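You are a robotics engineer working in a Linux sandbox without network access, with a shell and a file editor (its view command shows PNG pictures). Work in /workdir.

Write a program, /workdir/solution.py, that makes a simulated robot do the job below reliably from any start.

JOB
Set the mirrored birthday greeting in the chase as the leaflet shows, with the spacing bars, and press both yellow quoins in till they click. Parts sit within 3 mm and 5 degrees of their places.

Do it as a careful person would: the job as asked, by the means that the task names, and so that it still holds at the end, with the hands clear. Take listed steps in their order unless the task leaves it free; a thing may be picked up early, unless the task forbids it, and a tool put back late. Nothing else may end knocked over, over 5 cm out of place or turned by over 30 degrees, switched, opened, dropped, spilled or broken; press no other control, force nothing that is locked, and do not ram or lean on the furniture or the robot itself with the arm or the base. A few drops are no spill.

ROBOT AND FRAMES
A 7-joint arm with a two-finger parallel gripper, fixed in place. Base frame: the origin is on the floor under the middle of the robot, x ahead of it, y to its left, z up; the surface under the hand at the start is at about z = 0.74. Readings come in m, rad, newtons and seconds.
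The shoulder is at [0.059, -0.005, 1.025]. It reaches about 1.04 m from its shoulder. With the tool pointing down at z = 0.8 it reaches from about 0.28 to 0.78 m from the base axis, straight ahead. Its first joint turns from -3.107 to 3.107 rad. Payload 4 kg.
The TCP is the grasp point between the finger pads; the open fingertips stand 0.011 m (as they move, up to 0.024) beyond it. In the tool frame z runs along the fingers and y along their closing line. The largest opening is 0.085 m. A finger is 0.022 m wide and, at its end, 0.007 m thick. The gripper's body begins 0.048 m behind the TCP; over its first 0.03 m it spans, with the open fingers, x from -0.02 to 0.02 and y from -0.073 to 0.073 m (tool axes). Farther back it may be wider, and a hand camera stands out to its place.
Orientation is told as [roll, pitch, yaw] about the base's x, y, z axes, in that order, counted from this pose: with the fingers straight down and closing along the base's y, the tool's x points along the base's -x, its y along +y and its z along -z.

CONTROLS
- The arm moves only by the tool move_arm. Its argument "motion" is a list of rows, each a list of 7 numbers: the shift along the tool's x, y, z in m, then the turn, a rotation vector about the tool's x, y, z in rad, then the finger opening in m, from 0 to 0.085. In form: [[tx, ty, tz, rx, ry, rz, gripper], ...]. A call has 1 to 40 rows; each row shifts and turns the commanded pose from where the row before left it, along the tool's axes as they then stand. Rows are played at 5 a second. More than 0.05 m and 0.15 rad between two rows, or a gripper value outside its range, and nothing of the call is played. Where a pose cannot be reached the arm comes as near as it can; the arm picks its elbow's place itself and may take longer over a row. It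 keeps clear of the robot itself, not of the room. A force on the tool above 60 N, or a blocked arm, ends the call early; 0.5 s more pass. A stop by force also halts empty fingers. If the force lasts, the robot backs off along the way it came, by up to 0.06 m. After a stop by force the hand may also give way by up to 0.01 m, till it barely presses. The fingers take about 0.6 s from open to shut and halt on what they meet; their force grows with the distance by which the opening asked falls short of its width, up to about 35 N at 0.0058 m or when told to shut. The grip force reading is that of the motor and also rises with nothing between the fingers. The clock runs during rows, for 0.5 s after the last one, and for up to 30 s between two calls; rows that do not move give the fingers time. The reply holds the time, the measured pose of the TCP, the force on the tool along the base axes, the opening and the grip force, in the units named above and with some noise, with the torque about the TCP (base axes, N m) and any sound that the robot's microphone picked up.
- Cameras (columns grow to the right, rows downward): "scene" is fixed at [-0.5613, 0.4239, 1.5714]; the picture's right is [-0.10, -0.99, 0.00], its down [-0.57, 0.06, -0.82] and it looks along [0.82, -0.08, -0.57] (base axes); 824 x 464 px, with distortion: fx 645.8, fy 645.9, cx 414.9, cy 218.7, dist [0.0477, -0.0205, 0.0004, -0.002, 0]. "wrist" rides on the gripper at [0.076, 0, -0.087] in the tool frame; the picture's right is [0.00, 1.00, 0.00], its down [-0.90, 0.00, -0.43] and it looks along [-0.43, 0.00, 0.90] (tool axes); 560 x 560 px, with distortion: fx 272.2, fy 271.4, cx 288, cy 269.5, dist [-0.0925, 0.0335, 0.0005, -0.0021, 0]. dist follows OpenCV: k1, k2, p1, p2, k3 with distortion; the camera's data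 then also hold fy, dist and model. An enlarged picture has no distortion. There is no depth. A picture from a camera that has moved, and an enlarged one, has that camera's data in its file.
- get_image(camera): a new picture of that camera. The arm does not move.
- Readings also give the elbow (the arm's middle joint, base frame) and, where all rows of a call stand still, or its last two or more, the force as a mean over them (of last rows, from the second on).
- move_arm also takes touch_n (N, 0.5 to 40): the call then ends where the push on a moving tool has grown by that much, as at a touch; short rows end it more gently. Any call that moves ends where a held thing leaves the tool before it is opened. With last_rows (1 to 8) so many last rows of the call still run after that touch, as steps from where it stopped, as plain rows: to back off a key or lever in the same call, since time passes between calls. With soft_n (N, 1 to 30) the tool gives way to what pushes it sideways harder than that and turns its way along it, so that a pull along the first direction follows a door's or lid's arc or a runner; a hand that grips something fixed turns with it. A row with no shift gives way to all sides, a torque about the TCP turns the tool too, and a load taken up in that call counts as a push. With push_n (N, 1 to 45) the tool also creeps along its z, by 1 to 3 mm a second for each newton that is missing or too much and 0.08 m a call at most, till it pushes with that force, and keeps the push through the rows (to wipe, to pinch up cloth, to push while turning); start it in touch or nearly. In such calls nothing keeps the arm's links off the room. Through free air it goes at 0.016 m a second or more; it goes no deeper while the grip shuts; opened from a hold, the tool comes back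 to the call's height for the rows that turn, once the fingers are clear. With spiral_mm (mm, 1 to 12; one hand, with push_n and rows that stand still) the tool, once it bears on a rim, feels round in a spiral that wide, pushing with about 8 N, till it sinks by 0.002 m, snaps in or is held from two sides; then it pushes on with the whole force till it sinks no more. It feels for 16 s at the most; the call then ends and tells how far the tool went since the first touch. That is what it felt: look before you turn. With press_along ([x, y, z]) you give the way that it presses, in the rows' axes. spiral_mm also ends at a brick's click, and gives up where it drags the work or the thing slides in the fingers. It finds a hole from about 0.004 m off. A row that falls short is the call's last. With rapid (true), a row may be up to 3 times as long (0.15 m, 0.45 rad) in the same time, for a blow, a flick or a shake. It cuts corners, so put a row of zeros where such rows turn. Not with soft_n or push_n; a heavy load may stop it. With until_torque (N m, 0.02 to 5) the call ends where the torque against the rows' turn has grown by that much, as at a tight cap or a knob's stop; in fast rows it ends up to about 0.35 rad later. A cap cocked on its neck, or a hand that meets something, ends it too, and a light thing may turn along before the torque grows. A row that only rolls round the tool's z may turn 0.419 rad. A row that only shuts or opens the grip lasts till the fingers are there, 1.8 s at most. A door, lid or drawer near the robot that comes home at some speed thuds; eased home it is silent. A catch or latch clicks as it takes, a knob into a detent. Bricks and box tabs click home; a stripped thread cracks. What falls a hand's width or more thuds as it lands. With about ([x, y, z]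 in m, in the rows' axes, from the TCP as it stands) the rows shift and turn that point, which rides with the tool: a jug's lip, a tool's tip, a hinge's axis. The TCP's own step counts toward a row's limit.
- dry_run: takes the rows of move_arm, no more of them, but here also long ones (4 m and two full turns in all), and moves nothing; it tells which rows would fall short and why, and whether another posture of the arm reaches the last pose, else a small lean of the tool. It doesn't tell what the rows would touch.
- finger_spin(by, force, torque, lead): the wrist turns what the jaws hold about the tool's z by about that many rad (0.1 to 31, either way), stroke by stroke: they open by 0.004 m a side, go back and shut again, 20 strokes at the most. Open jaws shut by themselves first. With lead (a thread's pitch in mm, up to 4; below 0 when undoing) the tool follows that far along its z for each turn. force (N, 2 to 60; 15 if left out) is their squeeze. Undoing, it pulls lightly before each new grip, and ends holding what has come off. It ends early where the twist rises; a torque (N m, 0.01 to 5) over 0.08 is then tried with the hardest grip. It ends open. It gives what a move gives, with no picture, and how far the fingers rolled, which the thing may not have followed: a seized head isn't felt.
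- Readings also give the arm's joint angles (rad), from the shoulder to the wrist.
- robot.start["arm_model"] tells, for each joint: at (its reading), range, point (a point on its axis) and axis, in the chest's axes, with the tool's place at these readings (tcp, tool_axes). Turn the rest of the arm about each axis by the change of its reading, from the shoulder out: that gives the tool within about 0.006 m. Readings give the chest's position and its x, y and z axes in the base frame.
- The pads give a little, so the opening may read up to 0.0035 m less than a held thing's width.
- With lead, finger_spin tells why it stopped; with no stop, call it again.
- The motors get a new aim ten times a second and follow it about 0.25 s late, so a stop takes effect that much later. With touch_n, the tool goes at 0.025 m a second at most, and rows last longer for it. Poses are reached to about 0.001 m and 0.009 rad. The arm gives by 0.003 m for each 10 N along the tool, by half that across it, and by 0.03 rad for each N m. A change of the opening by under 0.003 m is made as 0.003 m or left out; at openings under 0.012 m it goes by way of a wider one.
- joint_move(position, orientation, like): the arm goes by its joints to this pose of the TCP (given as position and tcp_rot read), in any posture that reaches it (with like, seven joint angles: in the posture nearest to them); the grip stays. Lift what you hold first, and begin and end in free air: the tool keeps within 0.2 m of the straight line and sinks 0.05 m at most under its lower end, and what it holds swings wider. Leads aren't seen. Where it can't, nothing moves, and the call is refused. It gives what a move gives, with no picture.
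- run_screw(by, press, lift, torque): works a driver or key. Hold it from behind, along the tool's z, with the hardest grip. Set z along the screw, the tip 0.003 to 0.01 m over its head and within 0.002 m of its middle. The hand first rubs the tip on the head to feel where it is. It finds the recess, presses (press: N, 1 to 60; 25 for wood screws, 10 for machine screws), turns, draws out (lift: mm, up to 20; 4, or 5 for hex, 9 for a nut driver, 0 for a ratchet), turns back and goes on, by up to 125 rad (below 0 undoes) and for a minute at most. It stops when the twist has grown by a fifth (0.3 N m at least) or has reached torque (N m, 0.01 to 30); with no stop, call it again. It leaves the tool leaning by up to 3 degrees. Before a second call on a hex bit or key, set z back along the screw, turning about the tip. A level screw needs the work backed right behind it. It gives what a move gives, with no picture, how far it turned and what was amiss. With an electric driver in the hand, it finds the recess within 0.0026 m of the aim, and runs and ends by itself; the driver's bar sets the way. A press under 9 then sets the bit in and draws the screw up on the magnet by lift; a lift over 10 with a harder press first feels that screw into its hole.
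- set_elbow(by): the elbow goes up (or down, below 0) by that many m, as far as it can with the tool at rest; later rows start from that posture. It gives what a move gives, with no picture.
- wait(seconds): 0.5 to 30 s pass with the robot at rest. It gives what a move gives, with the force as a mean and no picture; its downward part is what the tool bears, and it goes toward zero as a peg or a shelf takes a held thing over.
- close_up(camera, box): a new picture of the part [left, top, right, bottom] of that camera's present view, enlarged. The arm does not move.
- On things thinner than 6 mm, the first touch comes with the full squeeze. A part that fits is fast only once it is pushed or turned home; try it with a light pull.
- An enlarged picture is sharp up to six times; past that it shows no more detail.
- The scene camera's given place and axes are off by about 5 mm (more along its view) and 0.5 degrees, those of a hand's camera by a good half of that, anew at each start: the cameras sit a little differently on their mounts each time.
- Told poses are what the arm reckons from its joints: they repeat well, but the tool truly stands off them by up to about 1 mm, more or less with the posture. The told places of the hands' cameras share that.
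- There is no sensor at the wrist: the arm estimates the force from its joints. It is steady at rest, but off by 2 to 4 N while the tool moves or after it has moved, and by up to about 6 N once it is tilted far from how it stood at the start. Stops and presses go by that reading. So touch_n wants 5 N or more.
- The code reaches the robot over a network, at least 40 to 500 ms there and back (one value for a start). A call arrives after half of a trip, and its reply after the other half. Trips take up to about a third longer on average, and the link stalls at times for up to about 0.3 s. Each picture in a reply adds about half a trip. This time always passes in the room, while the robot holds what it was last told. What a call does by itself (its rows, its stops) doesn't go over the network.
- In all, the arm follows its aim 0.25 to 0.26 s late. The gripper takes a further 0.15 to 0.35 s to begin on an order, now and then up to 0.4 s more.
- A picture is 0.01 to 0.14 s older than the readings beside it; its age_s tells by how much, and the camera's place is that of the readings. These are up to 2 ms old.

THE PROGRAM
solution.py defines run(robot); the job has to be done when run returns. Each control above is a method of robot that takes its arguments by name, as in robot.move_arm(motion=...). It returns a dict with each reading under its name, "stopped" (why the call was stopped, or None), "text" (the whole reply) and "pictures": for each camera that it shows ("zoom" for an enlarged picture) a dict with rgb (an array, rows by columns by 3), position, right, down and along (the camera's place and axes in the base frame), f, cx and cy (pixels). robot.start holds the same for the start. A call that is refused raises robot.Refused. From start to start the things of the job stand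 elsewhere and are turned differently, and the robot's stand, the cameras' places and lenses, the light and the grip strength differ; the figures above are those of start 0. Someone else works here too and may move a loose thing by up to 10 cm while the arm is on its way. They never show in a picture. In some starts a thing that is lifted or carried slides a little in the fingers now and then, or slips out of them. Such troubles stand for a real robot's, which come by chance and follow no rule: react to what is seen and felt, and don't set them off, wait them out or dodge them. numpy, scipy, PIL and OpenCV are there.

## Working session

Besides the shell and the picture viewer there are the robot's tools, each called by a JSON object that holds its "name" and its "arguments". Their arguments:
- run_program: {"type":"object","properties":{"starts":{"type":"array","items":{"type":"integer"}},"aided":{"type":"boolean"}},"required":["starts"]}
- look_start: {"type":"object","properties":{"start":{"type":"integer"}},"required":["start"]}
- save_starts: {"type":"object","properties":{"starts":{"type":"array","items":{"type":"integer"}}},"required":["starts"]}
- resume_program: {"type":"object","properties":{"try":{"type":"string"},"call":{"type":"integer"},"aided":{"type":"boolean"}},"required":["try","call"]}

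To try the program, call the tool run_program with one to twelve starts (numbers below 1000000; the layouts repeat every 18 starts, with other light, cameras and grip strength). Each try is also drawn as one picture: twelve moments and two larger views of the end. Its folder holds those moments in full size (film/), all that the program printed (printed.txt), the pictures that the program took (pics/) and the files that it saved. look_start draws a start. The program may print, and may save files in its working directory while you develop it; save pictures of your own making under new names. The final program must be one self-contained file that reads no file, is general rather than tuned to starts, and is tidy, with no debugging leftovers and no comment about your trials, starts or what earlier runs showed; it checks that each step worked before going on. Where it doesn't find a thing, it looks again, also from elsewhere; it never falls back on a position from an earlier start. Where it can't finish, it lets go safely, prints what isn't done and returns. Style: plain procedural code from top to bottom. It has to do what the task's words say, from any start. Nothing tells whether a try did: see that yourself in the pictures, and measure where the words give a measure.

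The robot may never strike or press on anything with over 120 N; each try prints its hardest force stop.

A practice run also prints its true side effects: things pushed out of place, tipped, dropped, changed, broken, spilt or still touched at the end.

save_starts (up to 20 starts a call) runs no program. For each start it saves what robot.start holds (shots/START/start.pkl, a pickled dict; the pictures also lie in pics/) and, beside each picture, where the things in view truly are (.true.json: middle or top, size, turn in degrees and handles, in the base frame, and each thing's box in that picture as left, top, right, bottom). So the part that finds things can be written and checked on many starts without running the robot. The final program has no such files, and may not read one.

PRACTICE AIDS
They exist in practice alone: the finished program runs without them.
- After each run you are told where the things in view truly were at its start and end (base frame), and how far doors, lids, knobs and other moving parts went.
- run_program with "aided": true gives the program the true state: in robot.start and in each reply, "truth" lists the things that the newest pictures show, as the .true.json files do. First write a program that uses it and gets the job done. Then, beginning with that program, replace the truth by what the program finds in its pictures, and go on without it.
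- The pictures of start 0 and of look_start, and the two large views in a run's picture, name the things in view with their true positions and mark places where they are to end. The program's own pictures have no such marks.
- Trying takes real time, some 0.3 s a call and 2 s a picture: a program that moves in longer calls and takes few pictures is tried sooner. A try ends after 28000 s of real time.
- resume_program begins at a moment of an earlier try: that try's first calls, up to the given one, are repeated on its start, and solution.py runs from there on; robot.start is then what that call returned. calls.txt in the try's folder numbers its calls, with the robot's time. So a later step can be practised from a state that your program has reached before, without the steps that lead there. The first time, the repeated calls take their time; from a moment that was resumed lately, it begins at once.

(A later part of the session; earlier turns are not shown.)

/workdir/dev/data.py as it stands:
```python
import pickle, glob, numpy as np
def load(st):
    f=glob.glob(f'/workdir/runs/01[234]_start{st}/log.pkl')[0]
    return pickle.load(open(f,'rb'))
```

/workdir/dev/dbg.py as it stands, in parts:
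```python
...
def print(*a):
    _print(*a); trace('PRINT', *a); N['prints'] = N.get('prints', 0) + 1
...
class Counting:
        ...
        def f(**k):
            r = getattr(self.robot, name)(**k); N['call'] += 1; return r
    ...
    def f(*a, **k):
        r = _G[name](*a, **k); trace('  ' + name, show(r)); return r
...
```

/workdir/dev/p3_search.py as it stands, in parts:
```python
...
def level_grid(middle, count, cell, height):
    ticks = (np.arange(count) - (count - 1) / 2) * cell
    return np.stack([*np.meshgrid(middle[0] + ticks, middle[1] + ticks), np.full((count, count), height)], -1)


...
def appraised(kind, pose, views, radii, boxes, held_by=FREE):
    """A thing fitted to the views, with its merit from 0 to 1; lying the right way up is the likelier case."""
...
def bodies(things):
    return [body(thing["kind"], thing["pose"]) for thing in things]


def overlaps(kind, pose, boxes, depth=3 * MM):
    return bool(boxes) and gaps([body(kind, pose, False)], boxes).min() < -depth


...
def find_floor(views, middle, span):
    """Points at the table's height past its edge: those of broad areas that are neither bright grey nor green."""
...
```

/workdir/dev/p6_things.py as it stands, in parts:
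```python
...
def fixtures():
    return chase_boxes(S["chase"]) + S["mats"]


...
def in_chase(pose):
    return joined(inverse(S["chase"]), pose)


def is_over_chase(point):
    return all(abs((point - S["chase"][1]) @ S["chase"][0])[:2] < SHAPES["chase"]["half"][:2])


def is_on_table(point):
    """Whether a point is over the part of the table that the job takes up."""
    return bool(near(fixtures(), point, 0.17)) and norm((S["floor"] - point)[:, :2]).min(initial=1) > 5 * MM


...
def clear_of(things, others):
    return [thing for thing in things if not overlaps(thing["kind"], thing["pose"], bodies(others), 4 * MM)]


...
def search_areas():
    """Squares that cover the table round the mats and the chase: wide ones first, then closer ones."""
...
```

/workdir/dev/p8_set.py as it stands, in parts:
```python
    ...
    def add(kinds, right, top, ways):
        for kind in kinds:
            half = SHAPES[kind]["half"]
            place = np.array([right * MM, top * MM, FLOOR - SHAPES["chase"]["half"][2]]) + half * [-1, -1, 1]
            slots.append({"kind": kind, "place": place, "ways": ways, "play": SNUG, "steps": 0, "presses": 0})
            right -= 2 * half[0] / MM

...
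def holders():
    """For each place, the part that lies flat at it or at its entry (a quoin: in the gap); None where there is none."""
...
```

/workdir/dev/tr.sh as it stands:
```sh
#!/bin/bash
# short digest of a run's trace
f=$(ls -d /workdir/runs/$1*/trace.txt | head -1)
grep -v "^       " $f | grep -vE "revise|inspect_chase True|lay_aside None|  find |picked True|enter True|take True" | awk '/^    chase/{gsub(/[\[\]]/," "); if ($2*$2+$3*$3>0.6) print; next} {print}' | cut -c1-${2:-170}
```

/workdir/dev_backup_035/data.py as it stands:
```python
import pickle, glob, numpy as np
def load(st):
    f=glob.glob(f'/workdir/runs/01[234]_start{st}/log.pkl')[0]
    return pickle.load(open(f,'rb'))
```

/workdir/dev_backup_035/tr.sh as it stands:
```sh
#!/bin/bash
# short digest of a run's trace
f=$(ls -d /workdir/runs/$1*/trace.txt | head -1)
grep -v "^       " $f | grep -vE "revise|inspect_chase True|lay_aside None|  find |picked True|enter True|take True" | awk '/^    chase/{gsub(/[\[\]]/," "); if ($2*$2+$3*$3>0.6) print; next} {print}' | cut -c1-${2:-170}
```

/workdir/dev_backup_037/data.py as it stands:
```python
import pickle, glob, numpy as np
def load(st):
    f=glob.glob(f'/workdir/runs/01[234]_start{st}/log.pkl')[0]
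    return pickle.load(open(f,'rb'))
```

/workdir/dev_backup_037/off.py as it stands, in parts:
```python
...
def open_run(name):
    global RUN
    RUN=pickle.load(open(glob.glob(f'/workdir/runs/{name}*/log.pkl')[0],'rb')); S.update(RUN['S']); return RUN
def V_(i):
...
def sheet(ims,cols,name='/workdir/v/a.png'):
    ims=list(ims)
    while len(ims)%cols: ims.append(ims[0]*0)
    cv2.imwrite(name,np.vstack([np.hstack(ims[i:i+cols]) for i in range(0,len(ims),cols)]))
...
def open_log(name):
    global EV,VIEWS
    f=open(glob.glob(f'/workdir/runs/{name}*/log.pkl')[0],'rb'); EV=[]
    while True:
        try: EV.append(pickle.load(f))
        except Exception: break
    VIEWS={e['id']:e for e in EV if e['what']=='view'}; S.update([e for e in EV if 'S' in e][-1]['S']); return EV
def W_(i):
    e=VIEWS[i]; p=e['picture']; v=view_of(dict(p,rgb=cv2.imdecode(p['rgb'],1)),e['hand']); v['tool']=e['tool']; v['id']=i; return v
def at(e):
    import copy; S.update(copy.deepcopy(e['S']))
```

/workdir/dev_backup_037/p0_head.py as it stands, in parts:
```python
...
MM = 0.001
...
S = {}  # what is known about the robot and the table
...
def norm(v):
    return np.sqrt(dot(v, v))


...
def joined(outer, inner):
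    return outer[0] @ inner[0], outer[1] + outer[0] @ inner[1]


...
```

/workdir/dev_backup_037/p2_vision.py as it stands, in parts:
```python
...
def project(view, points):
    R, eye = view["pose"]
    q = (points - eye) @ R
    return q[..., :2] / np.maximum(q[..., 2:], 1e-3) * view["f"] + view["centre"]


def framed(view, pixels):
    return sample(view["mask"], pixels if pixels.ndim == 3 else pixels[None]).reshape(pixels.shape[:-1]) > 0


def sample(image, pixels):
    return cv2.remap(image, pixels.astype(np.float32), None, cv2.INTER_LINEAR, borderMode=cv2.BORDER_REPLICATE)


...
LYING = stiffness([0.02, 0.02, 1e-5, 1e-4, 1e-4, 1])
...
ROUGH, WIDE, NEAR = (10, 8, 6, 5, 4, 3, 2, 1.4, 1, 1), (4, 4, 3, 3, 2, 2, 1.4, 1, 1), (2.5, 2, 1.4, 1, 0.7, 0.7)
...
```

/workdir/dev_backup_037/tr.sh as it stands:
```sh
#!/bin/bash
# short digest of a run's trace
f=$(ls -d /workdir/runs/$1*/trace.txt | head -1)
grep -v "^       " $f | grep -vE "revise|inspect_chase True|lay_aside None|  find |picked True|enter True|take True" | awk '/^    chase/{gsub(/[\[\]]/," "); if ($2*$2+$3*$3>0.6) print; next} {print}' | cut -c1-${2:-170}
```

```bash
cd /workdir/dev && cat > t52.py <<'E'
exec(open('/workdir/dev/off.py').read())
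def told(t):
    R,c=in_chase(t['pose']); return f"{t['kind'][:3]}:{t.get('merit',0):.2f}({c[0]*1e3:.0f},{c[1]*1e3:.0f},{c[2]*1e3:.0f})y{np.degrees(np.arctan2(R[1,0],R[0,0])):.0f}t{np.degrees(np.arccos(np.clip(R[2,2],-1,1))):.0f}"
run=sys.argv[1]; open_log(run); E=[e for e in EV if 'S' in e]; rows=[]
for a,e in zip(E,E[1:]):
    if a['what']!='revise' or len(a['ids'])<2: continue
    at(e)
    if not is_over_chase(a['middle']) or e['what']=='load': continue
    H=holders(); todo=[(k,s) for k,(s,h) in enumerate(zip(S['slots'],H)) if not h and k<16][:2]
    if not todo: continue
    V=[W_(i) for i in a['ids']]
    for k,slot in todo:
        kind,pose=slot['kind'],joined(S['chase'],(LEVEL,slot['place']))
        others=[b for b in bodies(S['things']) if not overlaps(kind,pose,[b])]
        t=appraised(kind,pose,V,WIDE,fixtures()+others,LYING)
        rows.append((run,a['call'],k,kind,t['merit'],slot['steps'],any(H[k+1:]),[told(o) for o in S['things'] if not clear_of([o],[t])]))
pickle.dump(rows,open(f'/tmp/seed_{run}.pkl','wb'))
E
rm -f /tmp/seed_*; ls -d /workdir/runs/*/log.pkl | sed 's#/workdir/runs/##; s#/log.pkl##' | grep -E "^03[3-7]" | timeout 560 xargs -P 2 -n 1 python3 t52.py 2>&1 | tail -3
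python3 - <<'E'
import pickle,glob,numpy as np
R=[r for f in glob.glob('/tmp/seed_*.pkl') for r in pickle.load(open(f,'rb'))]
print(len(glob.glob('/tmp/seed_*.pkl')),len(R),np.histogram([r[4] for r in R],[0,.05,.1,.15,.2,.25,.3,.4,.5,1])[0])
seen=set()
for r in sorted(R,key=lambda r:-r[4]):
    if r[4]>0.17 and (r[0],r[2]) not in seen: seen.add((r[0],r[2])); print(r[0][-6:],*r[1:4],round(r[4],2),*r[5:])
E
```

```text
35 2669 [2601   26    2    2    4    7    6    2   19]
t30007 1523 9 I 0.77 18 True []
t30007 1032 1 H 0.63 8 True ['H:0.38(56,39,8)y-1t4']
t30000 878 7 brown bar 0.56 9 True ['bro:0.66(-3,17,2)y-0t90']
art146 605 7 brown bar 0.49 2 True ['bro:0.49(9,17,4)y0t88']
t30001 1184 9 I 0.37 3 True []
t30007 1429 8 B 0.32 2 True ['B:0.30(84,-8,8)y-1t12']
```

```bash
cd /workdir/dev && cat > t48.py <<'E'
exec(open('/workdir/dev/off.py').read())
OV=pickle.load(open('overviews.pkl','rb')); ims=[]
for lay,(run,vs,st) in sorted(OV.items()):
    S.update(st); VIEWS=dict(enumerate(vs)); V=[W_(i) for i in range(8)]
    S['floor']=find_floor(V,0.4*X+0.1*Y,1.9)
    cell=1.3/200; grid=level_grid(0.45*X+0.15*Y,200,cell,S['table'])
    rgb=np.zeros((200,200,3)); n=np.zeros((200,200))
    for v in V:
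        px=project(v,grid); f=framed(v,px); rgb+=sample(v['image'],px)*f[...,None]; n+=f
    im=np.uint8(rgb/np.maximum(n,1)[...,None])[...,::-1].copy()
    from scipy.spatial import cKDTree
    d=cKDTree(S['floor'][:,:2]).query(grid[...,:2])[0]
    ok=(d>5*MM)&(np.min([norm(np.maximum(abs((grid-b[1])@b[0])-b[2],0)) for b in fixtures()],0)<0.17)
    im[~ok]=im[~ok]//2+np.uint8([0,0,70]); im=cv2.resize(im,(250,250))
    for p,span in search_areas(): cv2.circle(im,tuple(np.int32((p-grid[0,0])[:2]/cell*1.25).tolist()),2,(255,0,0),-1)
    print(lay,[round(float(t['merit']),2) for t in S['things'] if not is_on_table(t['pose'][1])],len(search_areas()),end=' | ')
    ims.append(im)
sheet(ims,6)
E
python3 t48.py
```

```text
0 [] 16 | 1 [0.29, 0.27] 17 | 2 [0.2] 18 | 3 [] 17 | 4 [] 17 | 5 [0.21] 17 | 6 [] 16 | 7 [] 15 | 8 [] 17 | 9 [] 18 | 10 [] 18 | 11 [] 16 | 12 [] 18 | 13 [] 17 | 14 [] 18 | 15 [] 15 | 16 [] 19 | 17 [] 17 | 
```

View /workdir/v/a.png

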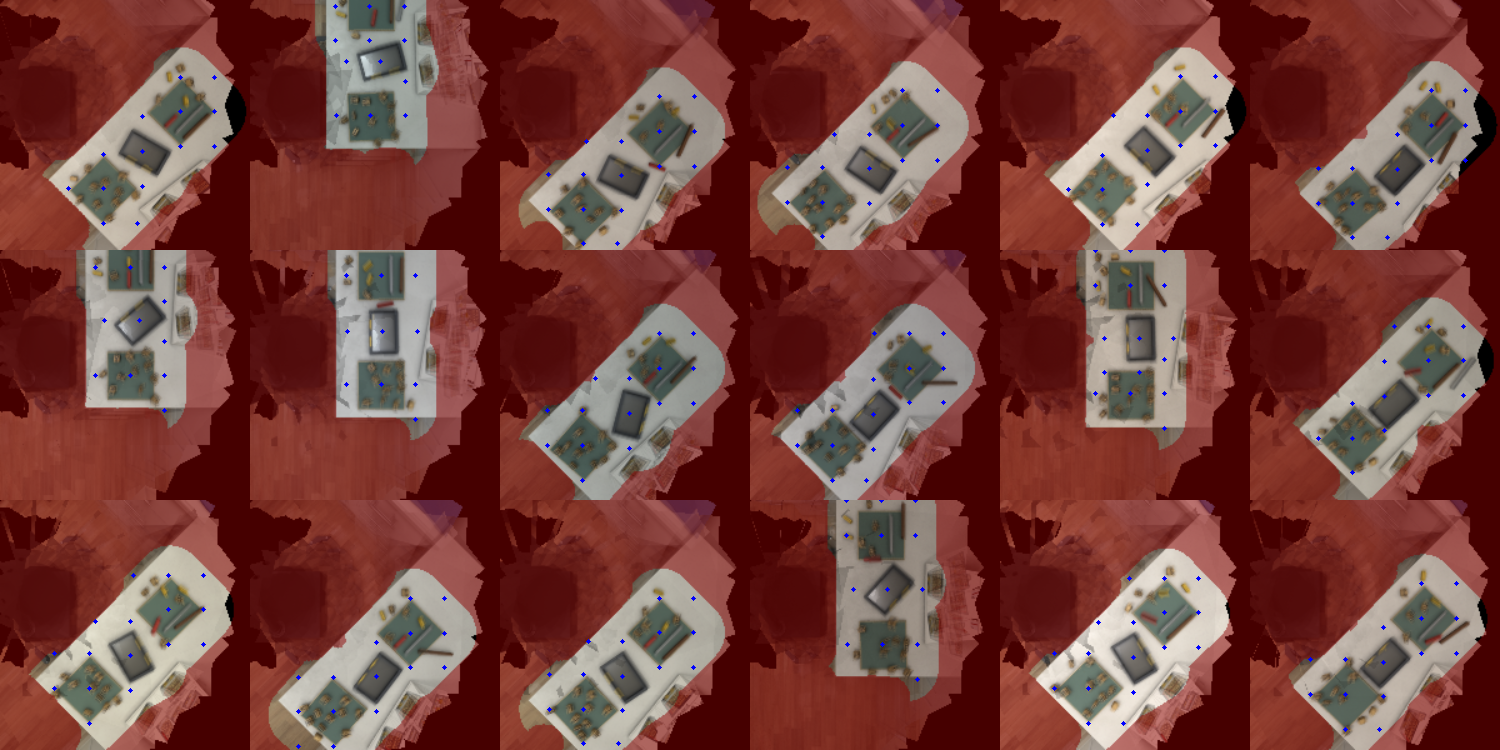

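{"name": "run_program", "arguments": {"starts": [30008,30009,30010,30011,30012,30013,30014,30015], "aided": true}}

```text
start 30008: the program ran to its end; ended at 2671 s after 1202 calls; force stops 0; side effects: none; picture: runs/038_start30008/film.png
truly, at the start (base frame, m): steel chase middle [0.434, 0.418, 0.75], turned 26.0 degrees; star block middle [0.666, 0.051, 0.761], turned -32.0 degrees; letter h block middle [0.137, 0.479, 0.752], turned 155.0 degrees; letter a block middle [0.112, 0.598, 0.761], turned -43.0 degrees; letter p block middle [0.393, 0.592, 0.761], turned -176.0 degrees; letter p block middle [0.623, 0.151, 0.761], turned -161.0 degrees; letter y block middle [0.233, 0.444, 0.761], turned 172.0 degrees; star block middle [0.206, 0.525, 0.761], turned -141.0 degrees; letter b block middle [0.312, 0.586, 0.761], turned -120.0 degrees; letter i block middle [0.27, 0.628, 0.761], turned -65.0 degrees; letter r block middle [0.525, 0.06, 0.752], turned -90.0 degrees; letter t block middle [0.222, 0.571, 0.761], turned 59.0 degrees; letter h block middle [0.334, 0.691, 0.752], turned -126.0 degrees; letter d block middle [0.538, 0.206, 0.761], turned -138.0 degrees; letter a block middle [0.158, 0.686, 0.761], turned 100.0 degrees; letter y block middle [0.211, 0.76, 0.758], turned 35.0 degrees
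truly, at the end (base frame, m): steel chase middle [0.435, 0.418, 0.75], turned 26.0 degrees; star block middle [0.492, 0.49, 0.758], turned 26.0 degrees; letter h block middle [0.468, 0.478, 0.758], turned 26.0 degrees; letter a block middle [0.401, 0.392, 0.758], turned 26.0 degrees; letter p block middle [0.423, 0.457, 0.758], turned 26.0 degrees; letter p block middle [0.405, 0.447, 0.758], turned 26.0 degrees; letter y block middle [0.377, 0.381, 0.758], turned 26.0 degrees; star block middle [0.358, 0.425, 0.758], turned 26.0 degrees; letter b block middle [0.517, 0.449, 0.758], turned 26.0 degrees; letter i block middle [0.502, 0.441, 0.758], turned -154.0 degrees; letter r block middle [0.486, 0.434, 0.758], turned 26.0 degrees; letter t block middle [0.466, 0.424, 0.758], turned 26.0 degrees; letter h block middle [0.447, 0.415, 0.758], turned 26.0 degrees; letter d block middle [0.425, 0.404, 0.758], turned 26.0 degrees; letter a block middle [0.445, 0.467, 0.758], turned 26.0 degrees; letter y block middle [0.383, 0.437, 0.758], turned 26.0 degrees
The star block slipped out of the fingers.
The star block slipped out of the fingers.
The letter P slipped out of the fingers.
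The letter P slipped out of the fingers.
The brown bar slipped out of the fingers.
The grip on the brown bar missed.
The brown bar slipped out of the fingers.
The letter R slipped out of the fingers.
The letter H slipped out of the fingers.
The red bar slipped out of the fingers.
The quoin slipped out of the fingers.
The forme is set and both quoins have clicked.
steps 66 calls 1202 views 342 cpu 440

start 30009: the program ran to its end; ended at 3274 s after 1554 calls; force stops 0; side effects: none; picture: runs/038_start30009/film.png
truly, at the start (base frame, m): steel chase middle [0.425, 0.381, 0.75], turned 34.0 degrees; star block middle [0.502, 0.018, 0.752], turned -26.0 degrees; letter h block middle [0.158, 0.572, 0.761], turned -48.0 degrees; letter a block middle [0.098, 0.585, 0.761], turned 29.0 degrees; letter p block middle [0.136, 0.449, 0.761], turned -145.0 degrees; letter p block middle [0.539, -0.015, 0.752], turned -56.0 degrees; letter y block middle [0.261, 0.573, 0.761], turned 28.0 degrees; star block middle [0.286, 0.633, 0.757], turned 19.0 degrees; letter b block middle [0.321, 0.528, 0.761], turned 158.0 degrees; letter i block middle [0.086, 0.489, 0.761], turned 15.0 degrees; letter r block middle [0.602, 0.002, 0.761], turned 46.0 degrees; letter t block middle [0.129, 0.528, 0.761], turned -148.0 degrees; letter h block middle [0.133, 0.677, 0.761], turned -11.0 degrees; letter d block middle [0.461, 0.163, 0.761], turned 51.0 degrees; letter a block middle [0.186, 0.477, 0.761], turned -180.0 degrees; letter y block middle [0.217, 0.647, 0.761], turned -39.0 degrees
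truly, at the end (base frame, m): steel chase middle [0.338, 0.373, 0.75], turned 29.0 degrees; star block middle [0.392, 0.448, 0.758], turned 29.0 degrees; letter h block middle [0.368, 0.435, 0.758], turned 29.0 degrees; letter a block middle [0.346, 0.423, 0.758], turned 29.0 degrees; letter p block middle [0.307, 0.401, 0.758], turned 29.0 degrees; letter p block middle [0.325, 0.411, 0.758], turned 29.0 degrees; letter y block middle [0.286, 0.39, 0.758], turned 29.0 degrees; star block middle [0.262, 0.376, 0.758], turned 29.0 degrees; letter b block middle [0.419, 0.408, 0.758], turned 29.0 degrees; letter i block middle [0.404, 0.4, 0.758], turned 29.0 degrees; letter r block middle [0.389, 0.391, 0.758], turned 29.0 degrees; letter t block middle [0.37, 0.381, 0.758], turned 29.0 degrees; letter h block middle [0.351, 0.37, 0.758], turned 29.0 degrees; letter d block middle [0.329, 0.358, 0.758], turned 29.0 degrees; letter a block middle [0.306, 0.346, 0.758], turned 29.0 degrees; letter y block middle [0.283, 0.333, 0.758], turned 29.0 degrees
The letter A slipped out of the fingers.
The letter A slipped out of the fingers.
The letter P slipped out of the fingers.
The letter Y slipped out of the fingers.
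The letter Y slipped out of the fingers.
The brown bar slipped out of the fingers.
The brown bar slipped out of the fingers.
The letter B slipped out of the fingers.
The letter R slipped out of the fingers.
The letter T slipped out of the fingers.
The letter D slipped out of the fingers.
The silver bar slipped out of the fingers.
The quoin slipped out of the fingers.
The silver bar caught on its way in.
The silver bar slipped out of the fingers.
The silver bar caught on its way in.
The silver bar slipped out of the fingers.
The silver bar caught on its way in.
The silver bar caught on its way in.
The silver bar caught on its way in.
The silver bar caught on its way in.
The silver bar caught on its way in.
The silver bar caught on its way in.
The silver bar caught on its way in.
The silver bar caught on its way in.
The silver bar caught on its way in.
The silver bar caught on its way in.
The silver bar caught on its way in.
Not done: silver bar, quoin, quoin.
steps 68 calls 1554 views 492 cpu 348

start 30010: the program ran to its end; ended at 2377 s after 1122 calls; force stops 0; side effects: none; picture: runs/038_start30010/film.png
truly, at the start (base frame, m): steel chase middle [0.571, 0.286, 0.75], turned -135.0 degrees; star block middle [0.738, 0.068, 0.761], turned -9.0 degrees; letter h block middle [0.319, 0.509, 0.761], turned -52.0 degrees; letter a block middle [0.326, 0.597, 0.761], turned -49.0 degrees; letter p block middle [0.381, 0.411, 0.761], turned -112.0 degrees; letter p block middle [0.661, 0.059, 0.761], turned -58.0 degrees; letter y block middle [0.285, 0.397, 0.761], turned -80.0 degrees; star block middle [0.459, 0.436, 0.761], turned 165.0 degrees; letter b block middle [0.347, 0.363, 0.761], turned -164.0 degrees; letter i block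 middle [0.224, 0.497, 0.761], turned -76.0 degrees; letter r block middle [0.681, 0.01, 0.761], turned 135.0 degrees; letter t block middle [0.262, 0.456, 0.761], turned -41.0 degrees; letter h block middle [0.371, 0.641, 0.758], turned 170.0 degrees; letter d block middle [0.604, 0.101, 0.761], turned 117.0 degrees; letter a block middle [0.18, 0.524, 0.758], turned -109.0 degrees; letter y block middle [0.47, 0.535, 0.758], turned 127.0 degrees
truly, at the end (base frame, m): steel chase middle [0.571, 0.286, 0.75], turned -135.0 degrees; star block middle [0.541, 0.199, 0.758], turned -135.0 degrees; letter h block middle [0.56, 0.218, 0.758], turned -135.0 degrees; letter a block middle [0.578, 0.236, 0.758], turned -135.0 degrees; letter p block middle [0.609, 0.268, 0.758], turned -135.0 degrees; letter p block middle [0.594, 0.253, 0.758], turned -135.0 degrees; letter y block middle [0.626, 0.284, 0.758], turned -135.0 degrees; star block middle [0.646, 0.304, 0.758], turned -135.0 degrees; letter b block middle [0.504, 0.23, 0.758], turned -135.0 degrees; letter i block middle [0.516, 0.242, 0.758], turned -135.0 degrees; letter r block middle [0.528, 0.254, 0.758], turned -135.0 degrees; letter t block middle [0.543, 0.27, 0.758], turned -135.0 degrees; letter h block middle [0.559, 0.285, 0.758], turned -135.0 degrees; letter d block middle [0.576, 0.303, 0.758], turned -135.0 degrees; letter a block middle [0.595, 0.321, 0.758], turned -135.0 degrees; letter y block middle [0.613, 0.34, 0.758], turned -135.0 degrees
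The star block slipped out of the fingers.
The brown bar slipped out of the fingers.
The brown bar slipped out of the fingers.
The brown bar slipped out of the fingers.
The letter H slipped out of the fingers.
The letter H slipped out of the fingers.
The letter D slipped out of the fingers.
The letter A slipped out of the fingers.
The red bar slipped out of the fingers.
The quoin slipped out of the fingers.
The forme is set and both quoins have clicked.
steps 60 calls 1122 views 304 cpu 241

start 30011: the program ran to its end; ended at 2034 s after 743 calls; force stops 0; side effects: none; picture: runs/038_start30011/film.png
truly, at the start (base frame, m): steel chase middle [0.571, 0.383, 0.75], turned -46.0 degrees; star block middle [0.619, 0.077, 0.756], turned -144.0 degrees; letter h block middle [0.285, 0.569, 0.761], turned 55.0 degrees; letter a block middle [0.216, 0.464, 0.752], turned -139.0 degrees; letter p block middle [0.176, 0.542, 0.761], turned 106.0 degrees; letter p block middle [0.694, 0.105, 0.761], turned 131.0 degrees; letter y block middle [0.409, 0.565, 0.761], turned 104.0 degrees; star block middle [0.438, 0.485, 0.761], turned 173.0 degrees; letter b block middle [0.472, 0.565, 0.761], turned -32.0 degrees; letter i block middle [0.303, 0.49, 0.761], turned 28.0 degrees; letter r block middle [0.834, 0.042, 0.755], turned 175.0 degrees; letter t block middle [0.261, 0.513, 0.761], turned -35.0 degrees; letter h block middle [0.292, 0.683, 0.761], turned -63.0 degrees; letter d block middle [0.603, 0.166, 0.761], turned 171.0 degrees; letter a block middle [0.256, 0.642, 0.761], turned -140.0 degrees; letter y block middle [0.35, 0.51, 0.761], turned 64.0 degrees
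truly, at the end (base frame, m): steel chase middle [0.571, 0.383, 0.75], turned -46.0 degrees; star block middle [0.554, 0.458, 0.758], turned -46.0 degrees; letter h block middle [0.638, 0.37, 0.758], turned -46.0 degrees; letter a block middle [0.216, 0.464, 0.752], turned -139.0 degrees; letter p block middle [0.59, 0.421, 0.758], turned -46.0 degrees; letter p block middle [0.604, 0.406, 0.758], turned -46.0 degrees; letter y block middle [0.409, 0.565, 0.761], turned 104.0 degrees; star block middle [0.657, 0.35, 0.758], turned -46.0 degrees; letter b block middle [0.472, 0.565, 0.761], turned -32.0 degrees; letter i block middle [0.303, 0.49, 0.761], turned 28.0 degrees; letter r block middle [0.834, 0.041, 0.755], turned 175.0 degrees; letter t block middle [0.261, 0.513, 0.761], turned -35.0 degrees; letter h block middle [0.292, 0.683, 0.761], turned -63.0 degrees; letter d block middle [0.603, 0.166, 0.761], turned 171.0 degrees; letter a block middle [0.621, 0.388, 0.758], turned -46.0 degrees; letter y block middle [0.574, 0.438, 0.758], turned -46.0 degrees
The letter H slipped out of the fingers.
The star block slipped out of the fingers.
The star block slipped out of the fingers.
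The brown bar slipped out of the fingers.
The brown bar slipped out of the fingers.
Not done: brown bar, letter B, letter I, letter R, letter T, letter H, letter D, letter A, letter Y, red bar, silver bar, quoin, quoin.
steps 33 calls 743 views 223 cpu 246

start 30012: the program ran to its end; ended at 2639 s after 1143 calls; force stops 0; side effects: none; picture: runs/038_start30012/film.png
truly, at the start (base frame, m): steel chase middle [0.527, -0.129, 0.75], turned -41.0 degrees; star block middle [0.327, -0.539, 0.752], turned -112.0 degrees; letter h block middle [0.43, 0.161, 0.761], turned -70.0 degrees; letter a block middle [0.387, 0.226, 0.761], turned 3.0 degrees; letter p block middle [0.594, 0.167, 0.761], turned 125.0 degrees; letter p block middle [0.31, -0.437, 0.752], turned -111.0 degrees; letter y block middle [0.598, 0.274, 0.761], turned -50.0 degrees; star block middle [0.475, 0.051, 0.761], turned -44.0 degrees; letter b block middle [0.499, 0.128, 0.761], turned -19.0 degrees; letter i block middle [0.526, 0.222, 0.761], turned -169.0 degrees; letter r block middle [0.465, -0.506, 0.761], turned -83.0 degrees; letter t block middle [0.337, 0.146, 0.752], turned 45.0 degrees; letter h block middle [0.563, 0.099, 0.761], turned 66.0 degrees; letter d block middle [0.396, -0.355, 0.761], turned 69.0 degrees; letter a block middle [0.412, 0.062, 0.761], turned 1.0 degrees; letter y block middle [0.554, 0.035, 0.761], turned 121.0 degrees
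truly, at the end (base frame, m): steel chase middle [0.527, -0.129, 0.75], turned -41.0 degrees; star block middle [0.503, -0.057, 0.758], turned -41.0 degrees; letter h block middle [0.529, -0.142, 0.758], turned -41.0 degrees; letter a block middle [0.49, -0.109, 0.758], turned -41.0 degrees; letter p block middle [0.558, -0.104, 0.758], turned -41.0 degrees; letter p block middle [0.542, -0.09, 0.758], turned -41.0 degrees; letter y block middle [0.47, -0.092, 0.758], turned -41.0 degrees; star block middle [0.616, -0.153, 0.758], turned -41.0 degrees; letter b block middle [0.588, -0.193, 0.758], turned -41.0 degrees; letter i block middle [0.575, -0.182, 0.758], turned 139.0 degrees; letter r block middle [0.562, -0.17, 0.758], turned -41.0 degrees; letter t block middle [0.545, -0.156, 0.758], turned -41.0 degrees; letter h block middle [0.596, -0.136, 0.758], turned -41.0 degrees; letter d block middle [0.51, -0.126, 0.758], turned -41.0 degrees; letter a block middle [0.577, -0.119, 0.758], turned -41.0 degrees; letter y block middle [0.524, -0.075, 0.758], turned -41.0 degrees
The letter H slipped out of the fingers.
The letter H slipped out of the fingers.
The letter P slipped out of the fingers.
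The letter P slipped out of the fingers.
The brown bar slipped out of the fingers.
The brown bar slipped out of the fingers.
The letter I slipped out of the fingers.
The letter D slipped out of the fingers.
The letter D slipped out of the fingers.
The silver bar slipped out of the fingers.
The silver bar slipped out of the fingers.
Not done: silver bar, quoin, quoin.
steps 65 calls 1143 views 335 cpu 153

start 30013: the program ran to its end; ended at 2431 s after 1052 calls; force stops 0; side effects: none; picture: runs/038_start30013/film.png
truly, at the start (base frame, m): steel chase middle [0.492, -0.071, 0.75], turned -91.0 degrees; star block middle [0.344, -0.522, 0.752], turned -85.0 degrees; letter h block middle [0.504, 0.226, 0.761], turned -96.0 degrees; letter a block middle [0.402, 0.293, 0.761], turned -88.0 degrees; letter p block middle [0.576, 0.216, 0.761], turned -78.0 degrees; letter p block middle [0.306, -0.329, 0.752], turned 88.0 degrees; letter y block middle [0.573, 0.163, 0.761], turned -30.0 degrees; star block middle [0.506, 0.122, 0.761], turned -157.0 degrees; letter b block middle [0.568, 0.099, 0.761], turned -51.0 degrees; letter i block middle [0.484, 0.279, 0.761], turned -171.0 degrees; letter r block middle [0.314, -0.439, 0.752], turned -124.0 degrees; letter t block middle [0.55, 0.299, 0.761], turned 10.0 degrees; letter h block middle [0.629, 0.302, 0.752], turned -2.0 degrees; letter d block middle [0.41, -0.259, 0.761], turned -58.0 degrees; letter a block middle [0.434, 0.112, 0.761], turned 146.0 degrees; letter y block middle [0.45, 0.174, 0.761], turned 147.0 degrees
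truly, at the end (base frame, m): steel chase middle [0.492, -0.071, 0.75], turned -91.0 degrees; star block middle [0.533, -0.006, 0.758], turned -91.0 degrees; letter h block middle [0.531, -0.128, 0.758], turned -91.0 degrees; letter a block middle [0.484, -0.029, 0.758], turned -91.0 degrees; letter p block middle [0.531, -0.079, 0.758], turned -91.0 degrees; letter p block middle [0.532, -0.058, 0.758], turned -91.0 degrees; letter y block middle [0.485, -0.003, 0.758], turned -91.0 degrees; star block middle [0.53, -0.155, 0.758], turned -91.0 degrees; letter b block middle [0.482, -0.158, 0.758], turned -92.0 degrees; letter i block middle [0.482, -0.141, 0.758], turned 89.0 degrees; letter r block middle [0.483, -0.123, 0.758], turned -91.0 degrees; letter t block middle [0.483, -0.102, 0.758], turned -91.0 degrees; letter h block middle [0.483, -0.08, 0.758], turned -91.0 degrees; letter d block middle [0.484, -0.055, 0.758], turned -91.0 degrees; letter a block middle [0.531, -0.103, 0.758], turned -91.0 degrees; letter y block middle [0.532, -0.034, 0.758], turned -91.0 degrees
The star block slipped out of the fingers.
The letter B slipped out of the fingers.
The grip on the letter H missed.
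The letter R slipped out of the fingers.
The red bar slipped out of the fingers.
The red bar slipped out of the fingers.
The silver bar slipped out of the fingers.
The silver bar slipped out of the fingers.
Not done: silver bar, quoin, quoin.
steps 64 calls 1052 views 302 cpu 181

start 30014: the program ran to its end; ended at 2277 s after 976 calls; force stops 0; side effects: none; picture: runs/038_start30014/film.png
truly, at the start (base frame, m): steel chase middle [0.479, 0.353, 0.75], turned 105.0 degrees; star block middle [0.478, 0.038, 0.752], turned -15.0 degrees; letter h block middle [0.213, 0.543, 0.761], turned -54.0 degrees; letter a block middle [0.115, 0.537, 0.761], turned -47.0 degrees; letter p block middle [0.292, 0.604, 0.761], turned 157.0 degrees; letter p block middle [0.61, 0.076, 0.761], turned 23.0 degrees; letter y block middle [0.38, 0.512, 0.761], turned -51.0 degrees; star block middle [0.232, 0.337, 0.757], turned 13.0 degrees; letter b block middle [0.34, 0.579, 0.761], turned -126.0 degrees; letter i block middle [0.186, 0.609, 0.761], turned -48.0 degrees; letter r block middle [0.534, 0.067, 0.761], turned -31.0 degrees; letter t block middle [0.158, 0.507, 0.761], turned -149.0 degrees; letter h block middle [0.265, 0.516, 0.761], turned 157.0 degrees; letter d block middle [0.544, 0.132, 0.761], turned -147.0 degrees; letter a block middle [0.214, 0.442, 0.761], turned -137.0 degrees; letter y block middle [0.334, 0.454, 0.761], turned 175.0 degrees
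truly, at the end (base frame, m): steel chase middle [0.479, 0.353, 0.75], turned 105.0 degrees; star block middle [0.419, 0.423, 0.758], turned 105.0 degrees; letter h block middle [0.426, 0.397, 0.758], turned 105.0 degrees; letter a block middle [0.497, 0.315, 0.758], turned 105.0 degrees; letter p block middle [0.444, 0.329, 0.758], turned 105.0 degrees; letter p block middle [0.439, 0.349, 0.758], turned 105.0 degrees; letter y block middle [0.45, 0.306, 0.758], turned 105.0 degrees; star block middle [0.457, 0.279, 0.758], turned 105.0 degrees; letter b block middle [0.464, 0.44, 0.758], turned 105.0 degrees; letter i block middle [0.469, 0.423, 0.758], turned -75.0 degrees; letter r block middle [0.473, 0.406, 0.758], turned 105.0 degrees; letter t block middle [0.479, 0.386, 0.758], turned 105.0 degrees; letter h block middle [0.484, 0.364, 0.758], turned 105.0 degrees; letter d block middle [0.491, 0.341, 0.758], turned 105.0 degrees; letter a block middle [0.432, 0.373, 0.758], turned 105.0 degrees; letter y block middle [0.504, 0.29, 0.758], turned 105.0 degrees
The letter P slipped out of the fingers.
The letter P slipped out of the fingers.
The letter B slipped out of the fingers.
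The letter I slipped out of the fingers.
The letter I slipped out of the fingers.
The quoin slipped out of the fingers.
The quoin slipped out of the fingers.
The quoin slipped out of the fingers.
The forme is set and both quoins have clicked.
steps 56 calls 976 views 257 cpu 140

start 30015: the program ran to its end; ended at 1549 s after 705 calls; force stops 0; side effects: tf p4 on the floor; picture: runs/038_start30015/film.png
truly, at the start (base frame, m): steel chase middle [0.445, 0.358, 0.75], turned -47.0 degrees; star block middle [0.579, -0.038, 0.752], turned 175.0 degrees; letter h block middle [0.158, 0.503, 0.761], turned 38.0 degrees; letter a block middle [0.112, 0.527, 0.761], turned -43.0 degrees; letter p block middle [0.241, 0.318, 0.75], turned 90.0 degrees; letter p block middle [0.526, -0.005, 0.752], turned 12.0 degrees; letter y block middle [0.29, 0.525, 0.761], turned -135.0 degrees; star block middle [0.373, 0.515, 0.761], turned -24.0 degrees; letter b block middle [0.358, 0.572, 0.758], turned -63.0 degrees; letter i block middle [0.216, 0.562, 0.761], turned 136.0 degrees; letter r block middle [0.537, 0.096, 0.761], turned -87.0 degrees; letter t block middle [0.113, 0.456, 0.758], turned 175.0 degrees; letter h block middle [0.272, 0.639, 0.761], turned 141.0 degrees; letter d block middle [0.513, 0.158, 0.761], turned 98.0 degrees; letter a block middle [0.289, 0.433, 0.761], turned -42.0 degrees; letter y block middle [0.196, 0.409, 0.761], turned 155.0 degrees
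truly, at the end (base frame, m): steel chase middle [0.445, 0.358, 0.75], turned -47.0 degrees; star block middle [0.553, 0.186, 0.761], turned -65.0 degrees; letter h block middle [0.513, 0.343, 0.758], turned -47.0 degrees; letter a block middle [0.495, 0.362, 0.758], turned -47.0 degrees; letter p block middle [0.479, 0.379, 0.758], turned -47.0 degrees; letter y block middle [0.29, 0.525, 0.761], turned -135.0 degrees; star block middle [0.531, 0.323, 0.758], turned -47.0 degrees; letter b block middle [0.358, 0.572, 0.758], turned -63.0 degrees; letter i block middle [0.216, 0.562, 0.761], turned 136.0 degrees; letter r block middle [0.539, 0.094, 0.761], turned -83.0 degrees; letter t block middle [0.113, 0.456, 0.758], turned 175.0 degrees; letter h block middle [0.272, 0.639, 0.761], turned 141.0 degrees; letter d block middle [0.512, 0.161, 0.761], turned 92.0 degrees; letter a block middle [0.289, 0.433, 0.761], turned -42.0 degrees; letter y block middle [0.196, 0.409, 0.761], turned 155.0 degrees; brown spacing bar middle [0.777, 0.187, 0.753], turned -179.0 degrees
The star block slipped out of the fingers.
The letter P slipped out of the fingers.
The grip on the letter P missed.
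The letter P slipped out of the fingers.
Not done: letter P, letter Y, star block, brown bar, letter B, letter I, letter R, letter T, letter H, letter D, letter A, letter Y, red bar, silver bar, quoin, quoin.
steps 17 calls 705 views 283 cpu 123
```

```bash
cd /workdir/dev && echo "== 30011"; ./tr.sh 038_start30011 130 | awk '/slot 7 brown/{c++} c>=1' | head -44; echo "== 30012"; ./tr.sh 038_start30012 130 | awk '/slot 17 silver/{c++} c>=1' | head -44
```

```text
== 30011
STEP 17 call 367 slot 7 brown bar None None cpu 39
  examine bro:0.86 at(815.7,268.9,13.0) y115.0 t8
  pick bro:0.86 at(815.7,268.9,13.0) y115.0 t8 lean 24 w 12 open 24 askew 0.4 tip [20.   0.   0.5]
  enter False
    load 104 True shift [-0.8   0.54 -0.05] turn [ 0.01 -0.7   0.15]
  DROP brown bar 14 30
PRINT The brown bar slipped out of the fingers.
STEP 18 call 382 slot 7 brown bar None None cpu 41
  examine None
  examine bro:0.62 at(752.3,161.2,25.3) y26.3 t8
  pick bro:0.62 at(752.3,161.2,25.3) y26.3 t8 lean 8 w 12 open 30 askew 0 tip [38.  0. -1.]
  picked False
  pick bro:0.62 at(752.3,161.2,25.3) y26.3 t93 lean 8 w 14 open 32 askew 0 tip [20.  1.  0.]
  enter False
    load 115 True shift [-1.12  0.88  0.63] turn [ 0.01 -0.57  0.06]
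  DROP brown bar 8 15
PRINT The brown bar slipped out of the fingers.
STEP 19 call 414 slot 7 brown bar None None cpu 58
  examine bro:0.61 at(718.3,124.7,15.9) y142.2 t0
  pick bro:0.61 at(718.3,124.7,15.9) y142.2 t0 lean 0 w 12 open 30 askew 0 tip [ 0.  0. -3.]
  picked False
  pick bro:0.61 at(718.3,124.7,15.9) y142.2 t90 lean 0 w 14 open 32 askew 0 tip [0. 1. 0.]
  enter False
    load 120 True shift [0.79 0.06 0.84] turn [-0.   -0.2  -0.09]
STEP 20 call 439 slot 7 brown bar None None cpu 73
  examine bro:0.55 at(697.5,113.1,15.2) y119.5 t92
  pick bro:0.55 at(697.5,113.1,15.2) y119.5 t92 lean 2 w 14 open 32 askew 0 tip [0. 1. 0.]
  enter False
    load 129 True shift [0.77 0.08 0.56] turn [-0.   -0.38  0.1 ]
STEP 21 call 467 slot 7 brown bar None None cpu 89
  examine bro:0.56 at(696.5,114.0,15.2) y119.9 t92
  pick bro:0.56 at(696.5,114.0,15.2) y119.9 t92 lean 2 w 14 open 32 askew 0 tip [0. 1. 0.]
  enter False
    load 138 True shift [ 0.29 -0.03  0.72] turn [-0.   -0.25 -0.05]
STEP 22 call 495 slot 7 brown bar None None cpu 106
  examine bro:0.57 at(697.3,113.4,15.2) y119.7 t92
  pick bro:0.57 at(697.3,113.4,15.2) y119.7 t92 lean 2 w 14 open 32 askew 0 tip [0. 1. 0.]
  enter False
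    load 147 True shift [0.31 0.49 0.85] turn [ 0.   -1.31  0.04]
STEP 23 call 523 slot 7 brown bar None None cpu 121
  examine bro:0.56 at(696.3,114.6,15.1) y-60.2 t88
  pick bro:0.56 at(696.3,114.6,15.1) y-60.2 t88 lean 2 w 14 open 32 askew 0 tip [0. 1. 0.]
  enter False
    load 156 True shift [-0.58 -0.2   1.15] turn [ 0.   -0.77  0.11]
== 30012
STEP 49 call 946 slot 17 silver bar None None cpu 118
  examine sil:0.66 at(529.4,-412.3,15.3) y89.0 t0
  pick sil:0.66 at(529.4,-412.3,15.3) y89.0 t0 lean 0 w 14 open 32 askew 0 tip [ 0.  0. -1.]
  DROP silver bar 5 12
PRINT The silver bar slipped out of the fingers.
  enter False
STEP 50 call 959 slot 17 silver bar sil:0.72 in(-1.4,-50.7,3.0) y-179.9 t0 [ -1.43 -17.42   0.  ] cpu 120
  push_for None
  drag_for 0.010289915754891875
STEP 51 call 973 slot 17 silver bar None None cpu 123
  examine None
STEP 52 call 994 slot 17 silver bar None None cpu 130
  examine sil:0.65 at(513.9,-290.9,15.4) y116.5 t0
  pick sil:0.65 at(513.9,-290.9,15.4) y116.5 t0 lean 0 w 14 open 32 askew 0 tip [ 0.  0. -1.]
  DROP silver bar 2 8
PRINT The silver bar slipped out of the fingers.
  enter False
STEP 53 call 1008 slot 17 silver bar sil:0.72 in(-1.5,-50.7,3.0) y-180.0 t0 [ -1.54 -17.34   0.  ] cpu 132
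  push_for None
  drag_for 0.010272660222265216
STEP 54 call 1017 slot 17 silver bar sil:0.64 in(-2.2,-41.5,3.0) y-180.0 t0 [-2.21 -8.17  0.  ] cpu 133
  push_for (0.055, array([ -2.21, -84.03,   9.51]), array([-0.  ,  9.93,  0.  ]), 180)
STEP 55 call 1025 slot 17 silver bar sil:0.62 in(-2.5,-36.0,3.0) y179.8 t0 [-2.5  -3.04  0.  ] cpu 134
  push_for (0.055, array([ -2.47, -80.03,   9.51]), array([-0.  ,  5.94,  0.  ]), 180)
STEP 56 call 1033 slot 17 silver bar sil:0.61 in(-2.4,-36.0,3.0) y179.8 t0 [-2.46 -2.94  0.  ] cpu 135
  push_for (0.055, array([ -2.43, -79.96,   9.51]), array([-0.  ,  5.86,  0.  ]), 180)
STEP 57 call 1041 slot 17 silver bar sil:0.63 in(-2.4,-36.1,3.0) y179.7 t0 [-2.41 -3.18  0.  ] cpu 136
  push_for (0.055, array([ -2.38, -80.1 ,   9.51]), array([-0.,  6.,  0.]), 180)
STEP 58 call 1049 slot 17 silver bar sil:0.61 in(-2.4,-36.0,3.0) y179.8 t0 [-2.47 -2.93  0.  ] cpu 137
  push_for (0.055, array([ -2.45, -80.03,   9.51]), array([0.  , 5.93, 0.  ]), 180)
STEP 59 call 1057 slot 17 silver bar sil:0.54 in(-2.0,-35.8,1.4) y179.8 t0 [-2.04 -2.65 -2.23] cpu 138
  push_for (0.055, array([ -1.97, -79.75,   9.51]), array([-0.  ,  5.65,  0.  ]), 180)
STEP 60 call 1065 slot 17 silver bar sil:0.54 in(-2.0,-35.7,1.4) y179.8 t0 [-2.06 -2.71 -2.05] cpu 139
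  push_for (0.055, array([ -2.  , -79.73,   9.51]), array([0.  , 5.63, 0.  ]), 180)
STEP 61 call 1073 slot 17 silver bar sil:0.62 in(-2.4,-36.0,3.0) y179.8 t0 [-2.46 -2.99  0.  ] cpu 140
  push_for (0.055, array([ -2.43, -80.  ,   9.51]), array([0. , 5.9, 0. ]), 180)
STEP 62 call 1086 slot 17 silver bar None None cpu 145
  examine None
  examine sil:0.55 at(515.0,-255.2,12.8) y130.3 t4
  pick sil:0.55 at(515.0,-255.2,12.8) y130.3 t4 lean 4 w 14 open 26 askew 0 tip [ 0.  0. -1.]
    load 329 True shift [ 0.66 -0.66 -0.18] turn [-0.01 -0.77 -0.13]
    load 330 True shift [-0.55 -0.36  0.75] turn [-0.01  0.26  0.16]
STEP 63 call 1133 slot 17 silver bar sil:0.97 in(0.9,-48.7,3.0) y-179.8 t0 [  0.87 -15.67   0.  ] cpu 152
  push_for None
```

```bash
cd /workdir/dev && echo "== 30013"; ./tr.sh 038_start30013 130 | awk '/slot 17 silver/{c++} c>=1' | head -34; echo "== 30009"; ./tr.sh 038_start30009 130 | awk '/slot 17 silver/{c++} c>=1' | head -64
```

```text
== 30013
STEP 46 call 865 slot 17 silver bar None None cpu 117
  examine sil:0.89 at(528.6,-363.8,15.5) y89.0 t0
  pick sil:0.89 at(528.6,-363.8,15.5) y89.0 t0 lean 0 w 14 open 32 askew 0 tip [ 0.  0. -1.]
  DROP silver bar 4 14
PRINT The silver bar slipped out of the fingers.
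  enter False
STEP 47 call 878 slot 17 silver bar None None cpu 120
  examine sil:0.87 at(520.3,-337.9,15.7) y87.5 t0
  pick sil:0.87 at(520.3,-337.9,15.7) y87.5 t0 lean 0 w 14 open 32 askew 0 tip [ 0.  0. -1.]
  DROP silver bar 4 13
PRINT The silver bar slipped out of the fingers.
  enter False
STEP 48 call 899 slot 8 B B:0.78 in(87.5,-12.3,6.5) y-0.0 t0 [ 0.03 -3.89 -0.  ] cpu 124
  push_for (0.055, array([ 89.55, -67.28,  16.5 ]), array([ 0.  ,  7.18, -0.  ]), -180)
STEP 49 call 907 slot 17 silver bar None None cpu 125
  examine sil:0.66 in(1.1,-51.2,3.0) y-180.0 t0
STEP 50 call 925 slot 7 brown bar bro:0.22 in(10.2,14.8,4.7) y179.8 t3 [ 1.05 -1.35  0.47] cpu 135
  push_for None
  drag_for None
  push_for None
  drag_for 0.010829216642098176
STEP 51 call 939 slot 17 silver bar None None cpu 140
  examine sil:0.67 in(-1.7,-39.7,3.0) y179.8 t0
STEP 52 call 952 slot 17 silver bar None None cpu 148
  examine sil:0.68 in(-2.0,-40.4,3.0) y179.5 t0
STEP 53 call 960 slot 17 silver bar sil:0.62 in(-2.6,-36.2,3.0) y179.7 t0 [-2.64 -3.3  -0.  ] cpu 152
  push_for (0.055, array([ -2.6 , -80.18,   9.5 ]), array([ 0.  ,  6.08, -0.  ]), -180)
STEP 54 call 973 slot 17 silver bar None None cpu 157
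  examine sil:0.63 in(-2.1,-40.0,3.0) y179.9 t0
STEP 55 call 981 slot 17 silver bar sil:0.61 in(-2.5,-36.2,3.0) y179.7 t0 [-2.55 -3.29 -0.  ] cpu 161
  push_for (0.055, array([ -2.51, -80.19,   9.5 ]), array([ 0.  ,  6.09, -0.  ]), -180)
STEP 56 call 989 slot 9 I I:0.98 in(70.4,-9.4,6.5) y-0.5 t0 [-0.22 -1.02  0.  ] cpu 164
  push_for (0, array([ 70.45, -40.86,  16.5 ]), array([ 0.  ,  4.26, -0.  ]), -90)
STEP 57 call 1002 slot 13 D D:0.93 in(-16.0,-8.3,6.5) y-0.2 t0 [-1.08  0.07  0.01] cpu 168
== 30009
STEP 49 call 1059 slot 17 silver bar None None cpu 228
  examine sil:0.90 at(630.3,186.2,16.3) y133.9 t0
  pick sil:0.90 at(630.3,186.2,16.3) y133.9 t0 lean 0 w 14 open 32 askew 0 tip [ 0.  0. -1.]
  DROP silver bar 7 14
PRINT The silver bar slipped out of the fingers.
  enter False
STEP 50 call 1074 slot 17 silver bar sil:0.74 in(-1.4,-50.8,3.0) y-179.9 t0 [ -1.42 -17.48  -0.04] cpu 230
  push_for None
  drag_for None
  examine quo:0.92 at(526.0,139.8,17.8) y-133.3 t0
  pick quo:0.92 at(526.0,139.8,17.8) y-133.3 t0 lean 0 w 16 open 34 askew 0 tip [ 0.   0.  -1.5]
  DROP quoin 5 12
PRINT The quoin slipped out of the fingers.
  enter False
STEP 51 call 1087 slot 17 silver bar sil:0.78 in(-1.6,-50.7,3.0) y-179.9 t0 [ -1.56 -17.51  -0.04] cpu 233
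  push_for None
  drag_for None
  examine quo:0.83 at(442.1,66.5,9.2) y74.9 t1
  pick quo:0.83 at(442.1,66.5,9.2) y74.9 t1 lean 1 w 16 open 34 askew 0 tip [ 0.   0.  -1.5]
    load 340 True shift [-0.68  0.42  0.4 ] turn [ 0.02  0.32 -0.21]
STEP 52 call 1110 slot 17 silver bar None None cpu 240
  examine sil:0.81 at(456.0,281.4,6.9) y8.8 t0
  pick sil:0.81 at(456.0,281.4,6.9) y8.8 t0 lean 0 w 14 open 26 askew 0 tip [ 0.  0. -1.]
    load 355 True shift [ 1.33  0.27 -0.25] turn [ 0.   -1.02  0.14]
    chase  0.79 0.19  -0.00
    load 356 True shift [ 0.06  0.22 -0.19] turn [ 0.    2.98 -0.06]
PRINT The silver bar caught on its way in.
    load 357 True shift [-0.47 -0.12 -0.61] turn [-0.    0.16  0.06]
  enter False
    load 358 True shift [ 0.07 -0.07 -0.5 ] turn [-0.    0.13  0.01]
STEP 53 call 1156 slot 17 silver bar None None cpu 250
  examine sil:0.91 at(202.7,529.5,16.2) y60.3 t0
  pick sil:0.91 at(202.7,529.5,16.2) y60.3 t0 lean 0 w 14 open 32 askew 0 tip [ 0.  0. -1.]
  DROP silver bar 8 12
PRINT The silver bar slipped out of the fingers.
  enter False
STEP 54 call 1174 slot 11 T None None cpu 263
  examine sil:0.89 in(-7.6,-12.1,26.0) y4.8 t0
  pick sil:0.89 in(-7.6,-12.1,26.0) y4.8 t0 lean 0 w 14 open 32 askew 0 tip [ 0.  0. -3.]
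    load 371 True shift [1.13 0.2  0.31] turn [ 0.   -0.67 -0.14]
STEP 55 call 1196 slot 17 silver bar None None cpu 270
  examine sil:0.91 at(203.0,529.2,16.0) y89.8 t0
  pick sil:0.91 at(203.0,529.2,16.0) y89.8 t0 lean 0 w 14 open 32 askew 0 tip [ 0.  0. -1.]
    load 378 True shift [ 1.23  0.33 -0.41] turn [ 0.    0.02 -0.  ]
    load 379 True shift [ 0.68 -0.06  0.22] turn [-0.    4.76  0.05]
PRINT The silver bar caught on its way in.
  enter False
    load 380 True shift [0.45 0.07 0.43] turn [ 0.   -1.4  -0.13]
STEP 56 call 1225 slot 17 silver bar None None cpu 276
  examine sil:0.89 at(204.6,529.0,16.1) y89.7 t0
  pick sil:0.89 at(204.6,529.0,16.1) y89.7 t0 lean 0 w 14 open 32 askew 0 tip [ 0.  0. -1.]
PRINT The silver bar slipped out of the fingers.
  enter False
STEP 57 call 1242 slot 17 silver bar None None cpu 282
  examine sil:0.91 at(239.6,488.2,16.0) y72.7 t0
  pick sil:0.91 at(239.6,488.2,16.0) y72.7 t0 lean 0 w 14 open 32 askew 0 tip [ 0.  0. -1.]
    load 397 True shift [1.1  0.21 0.07] turn [ 0.   -0.56  0.18]
    load 398 True shift [0.43 0.01 0.01] turn [ 0.    3.58 -0.12]
PRINT The silver bar caught on its way in.
    load 399 True shift [-0.3   0.27 -0.28] turn [0.   0.04 0.03]
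    load 400 True shift [ 0.37 -0.32 -0.37] turn [-0.    2.91  0.04]
PRINT The silver bar caught on its way in.
  enter False
    load 401 True shift [ 0.13 -0.02  0.15] turn [-0.    0.1  -0.07]
```

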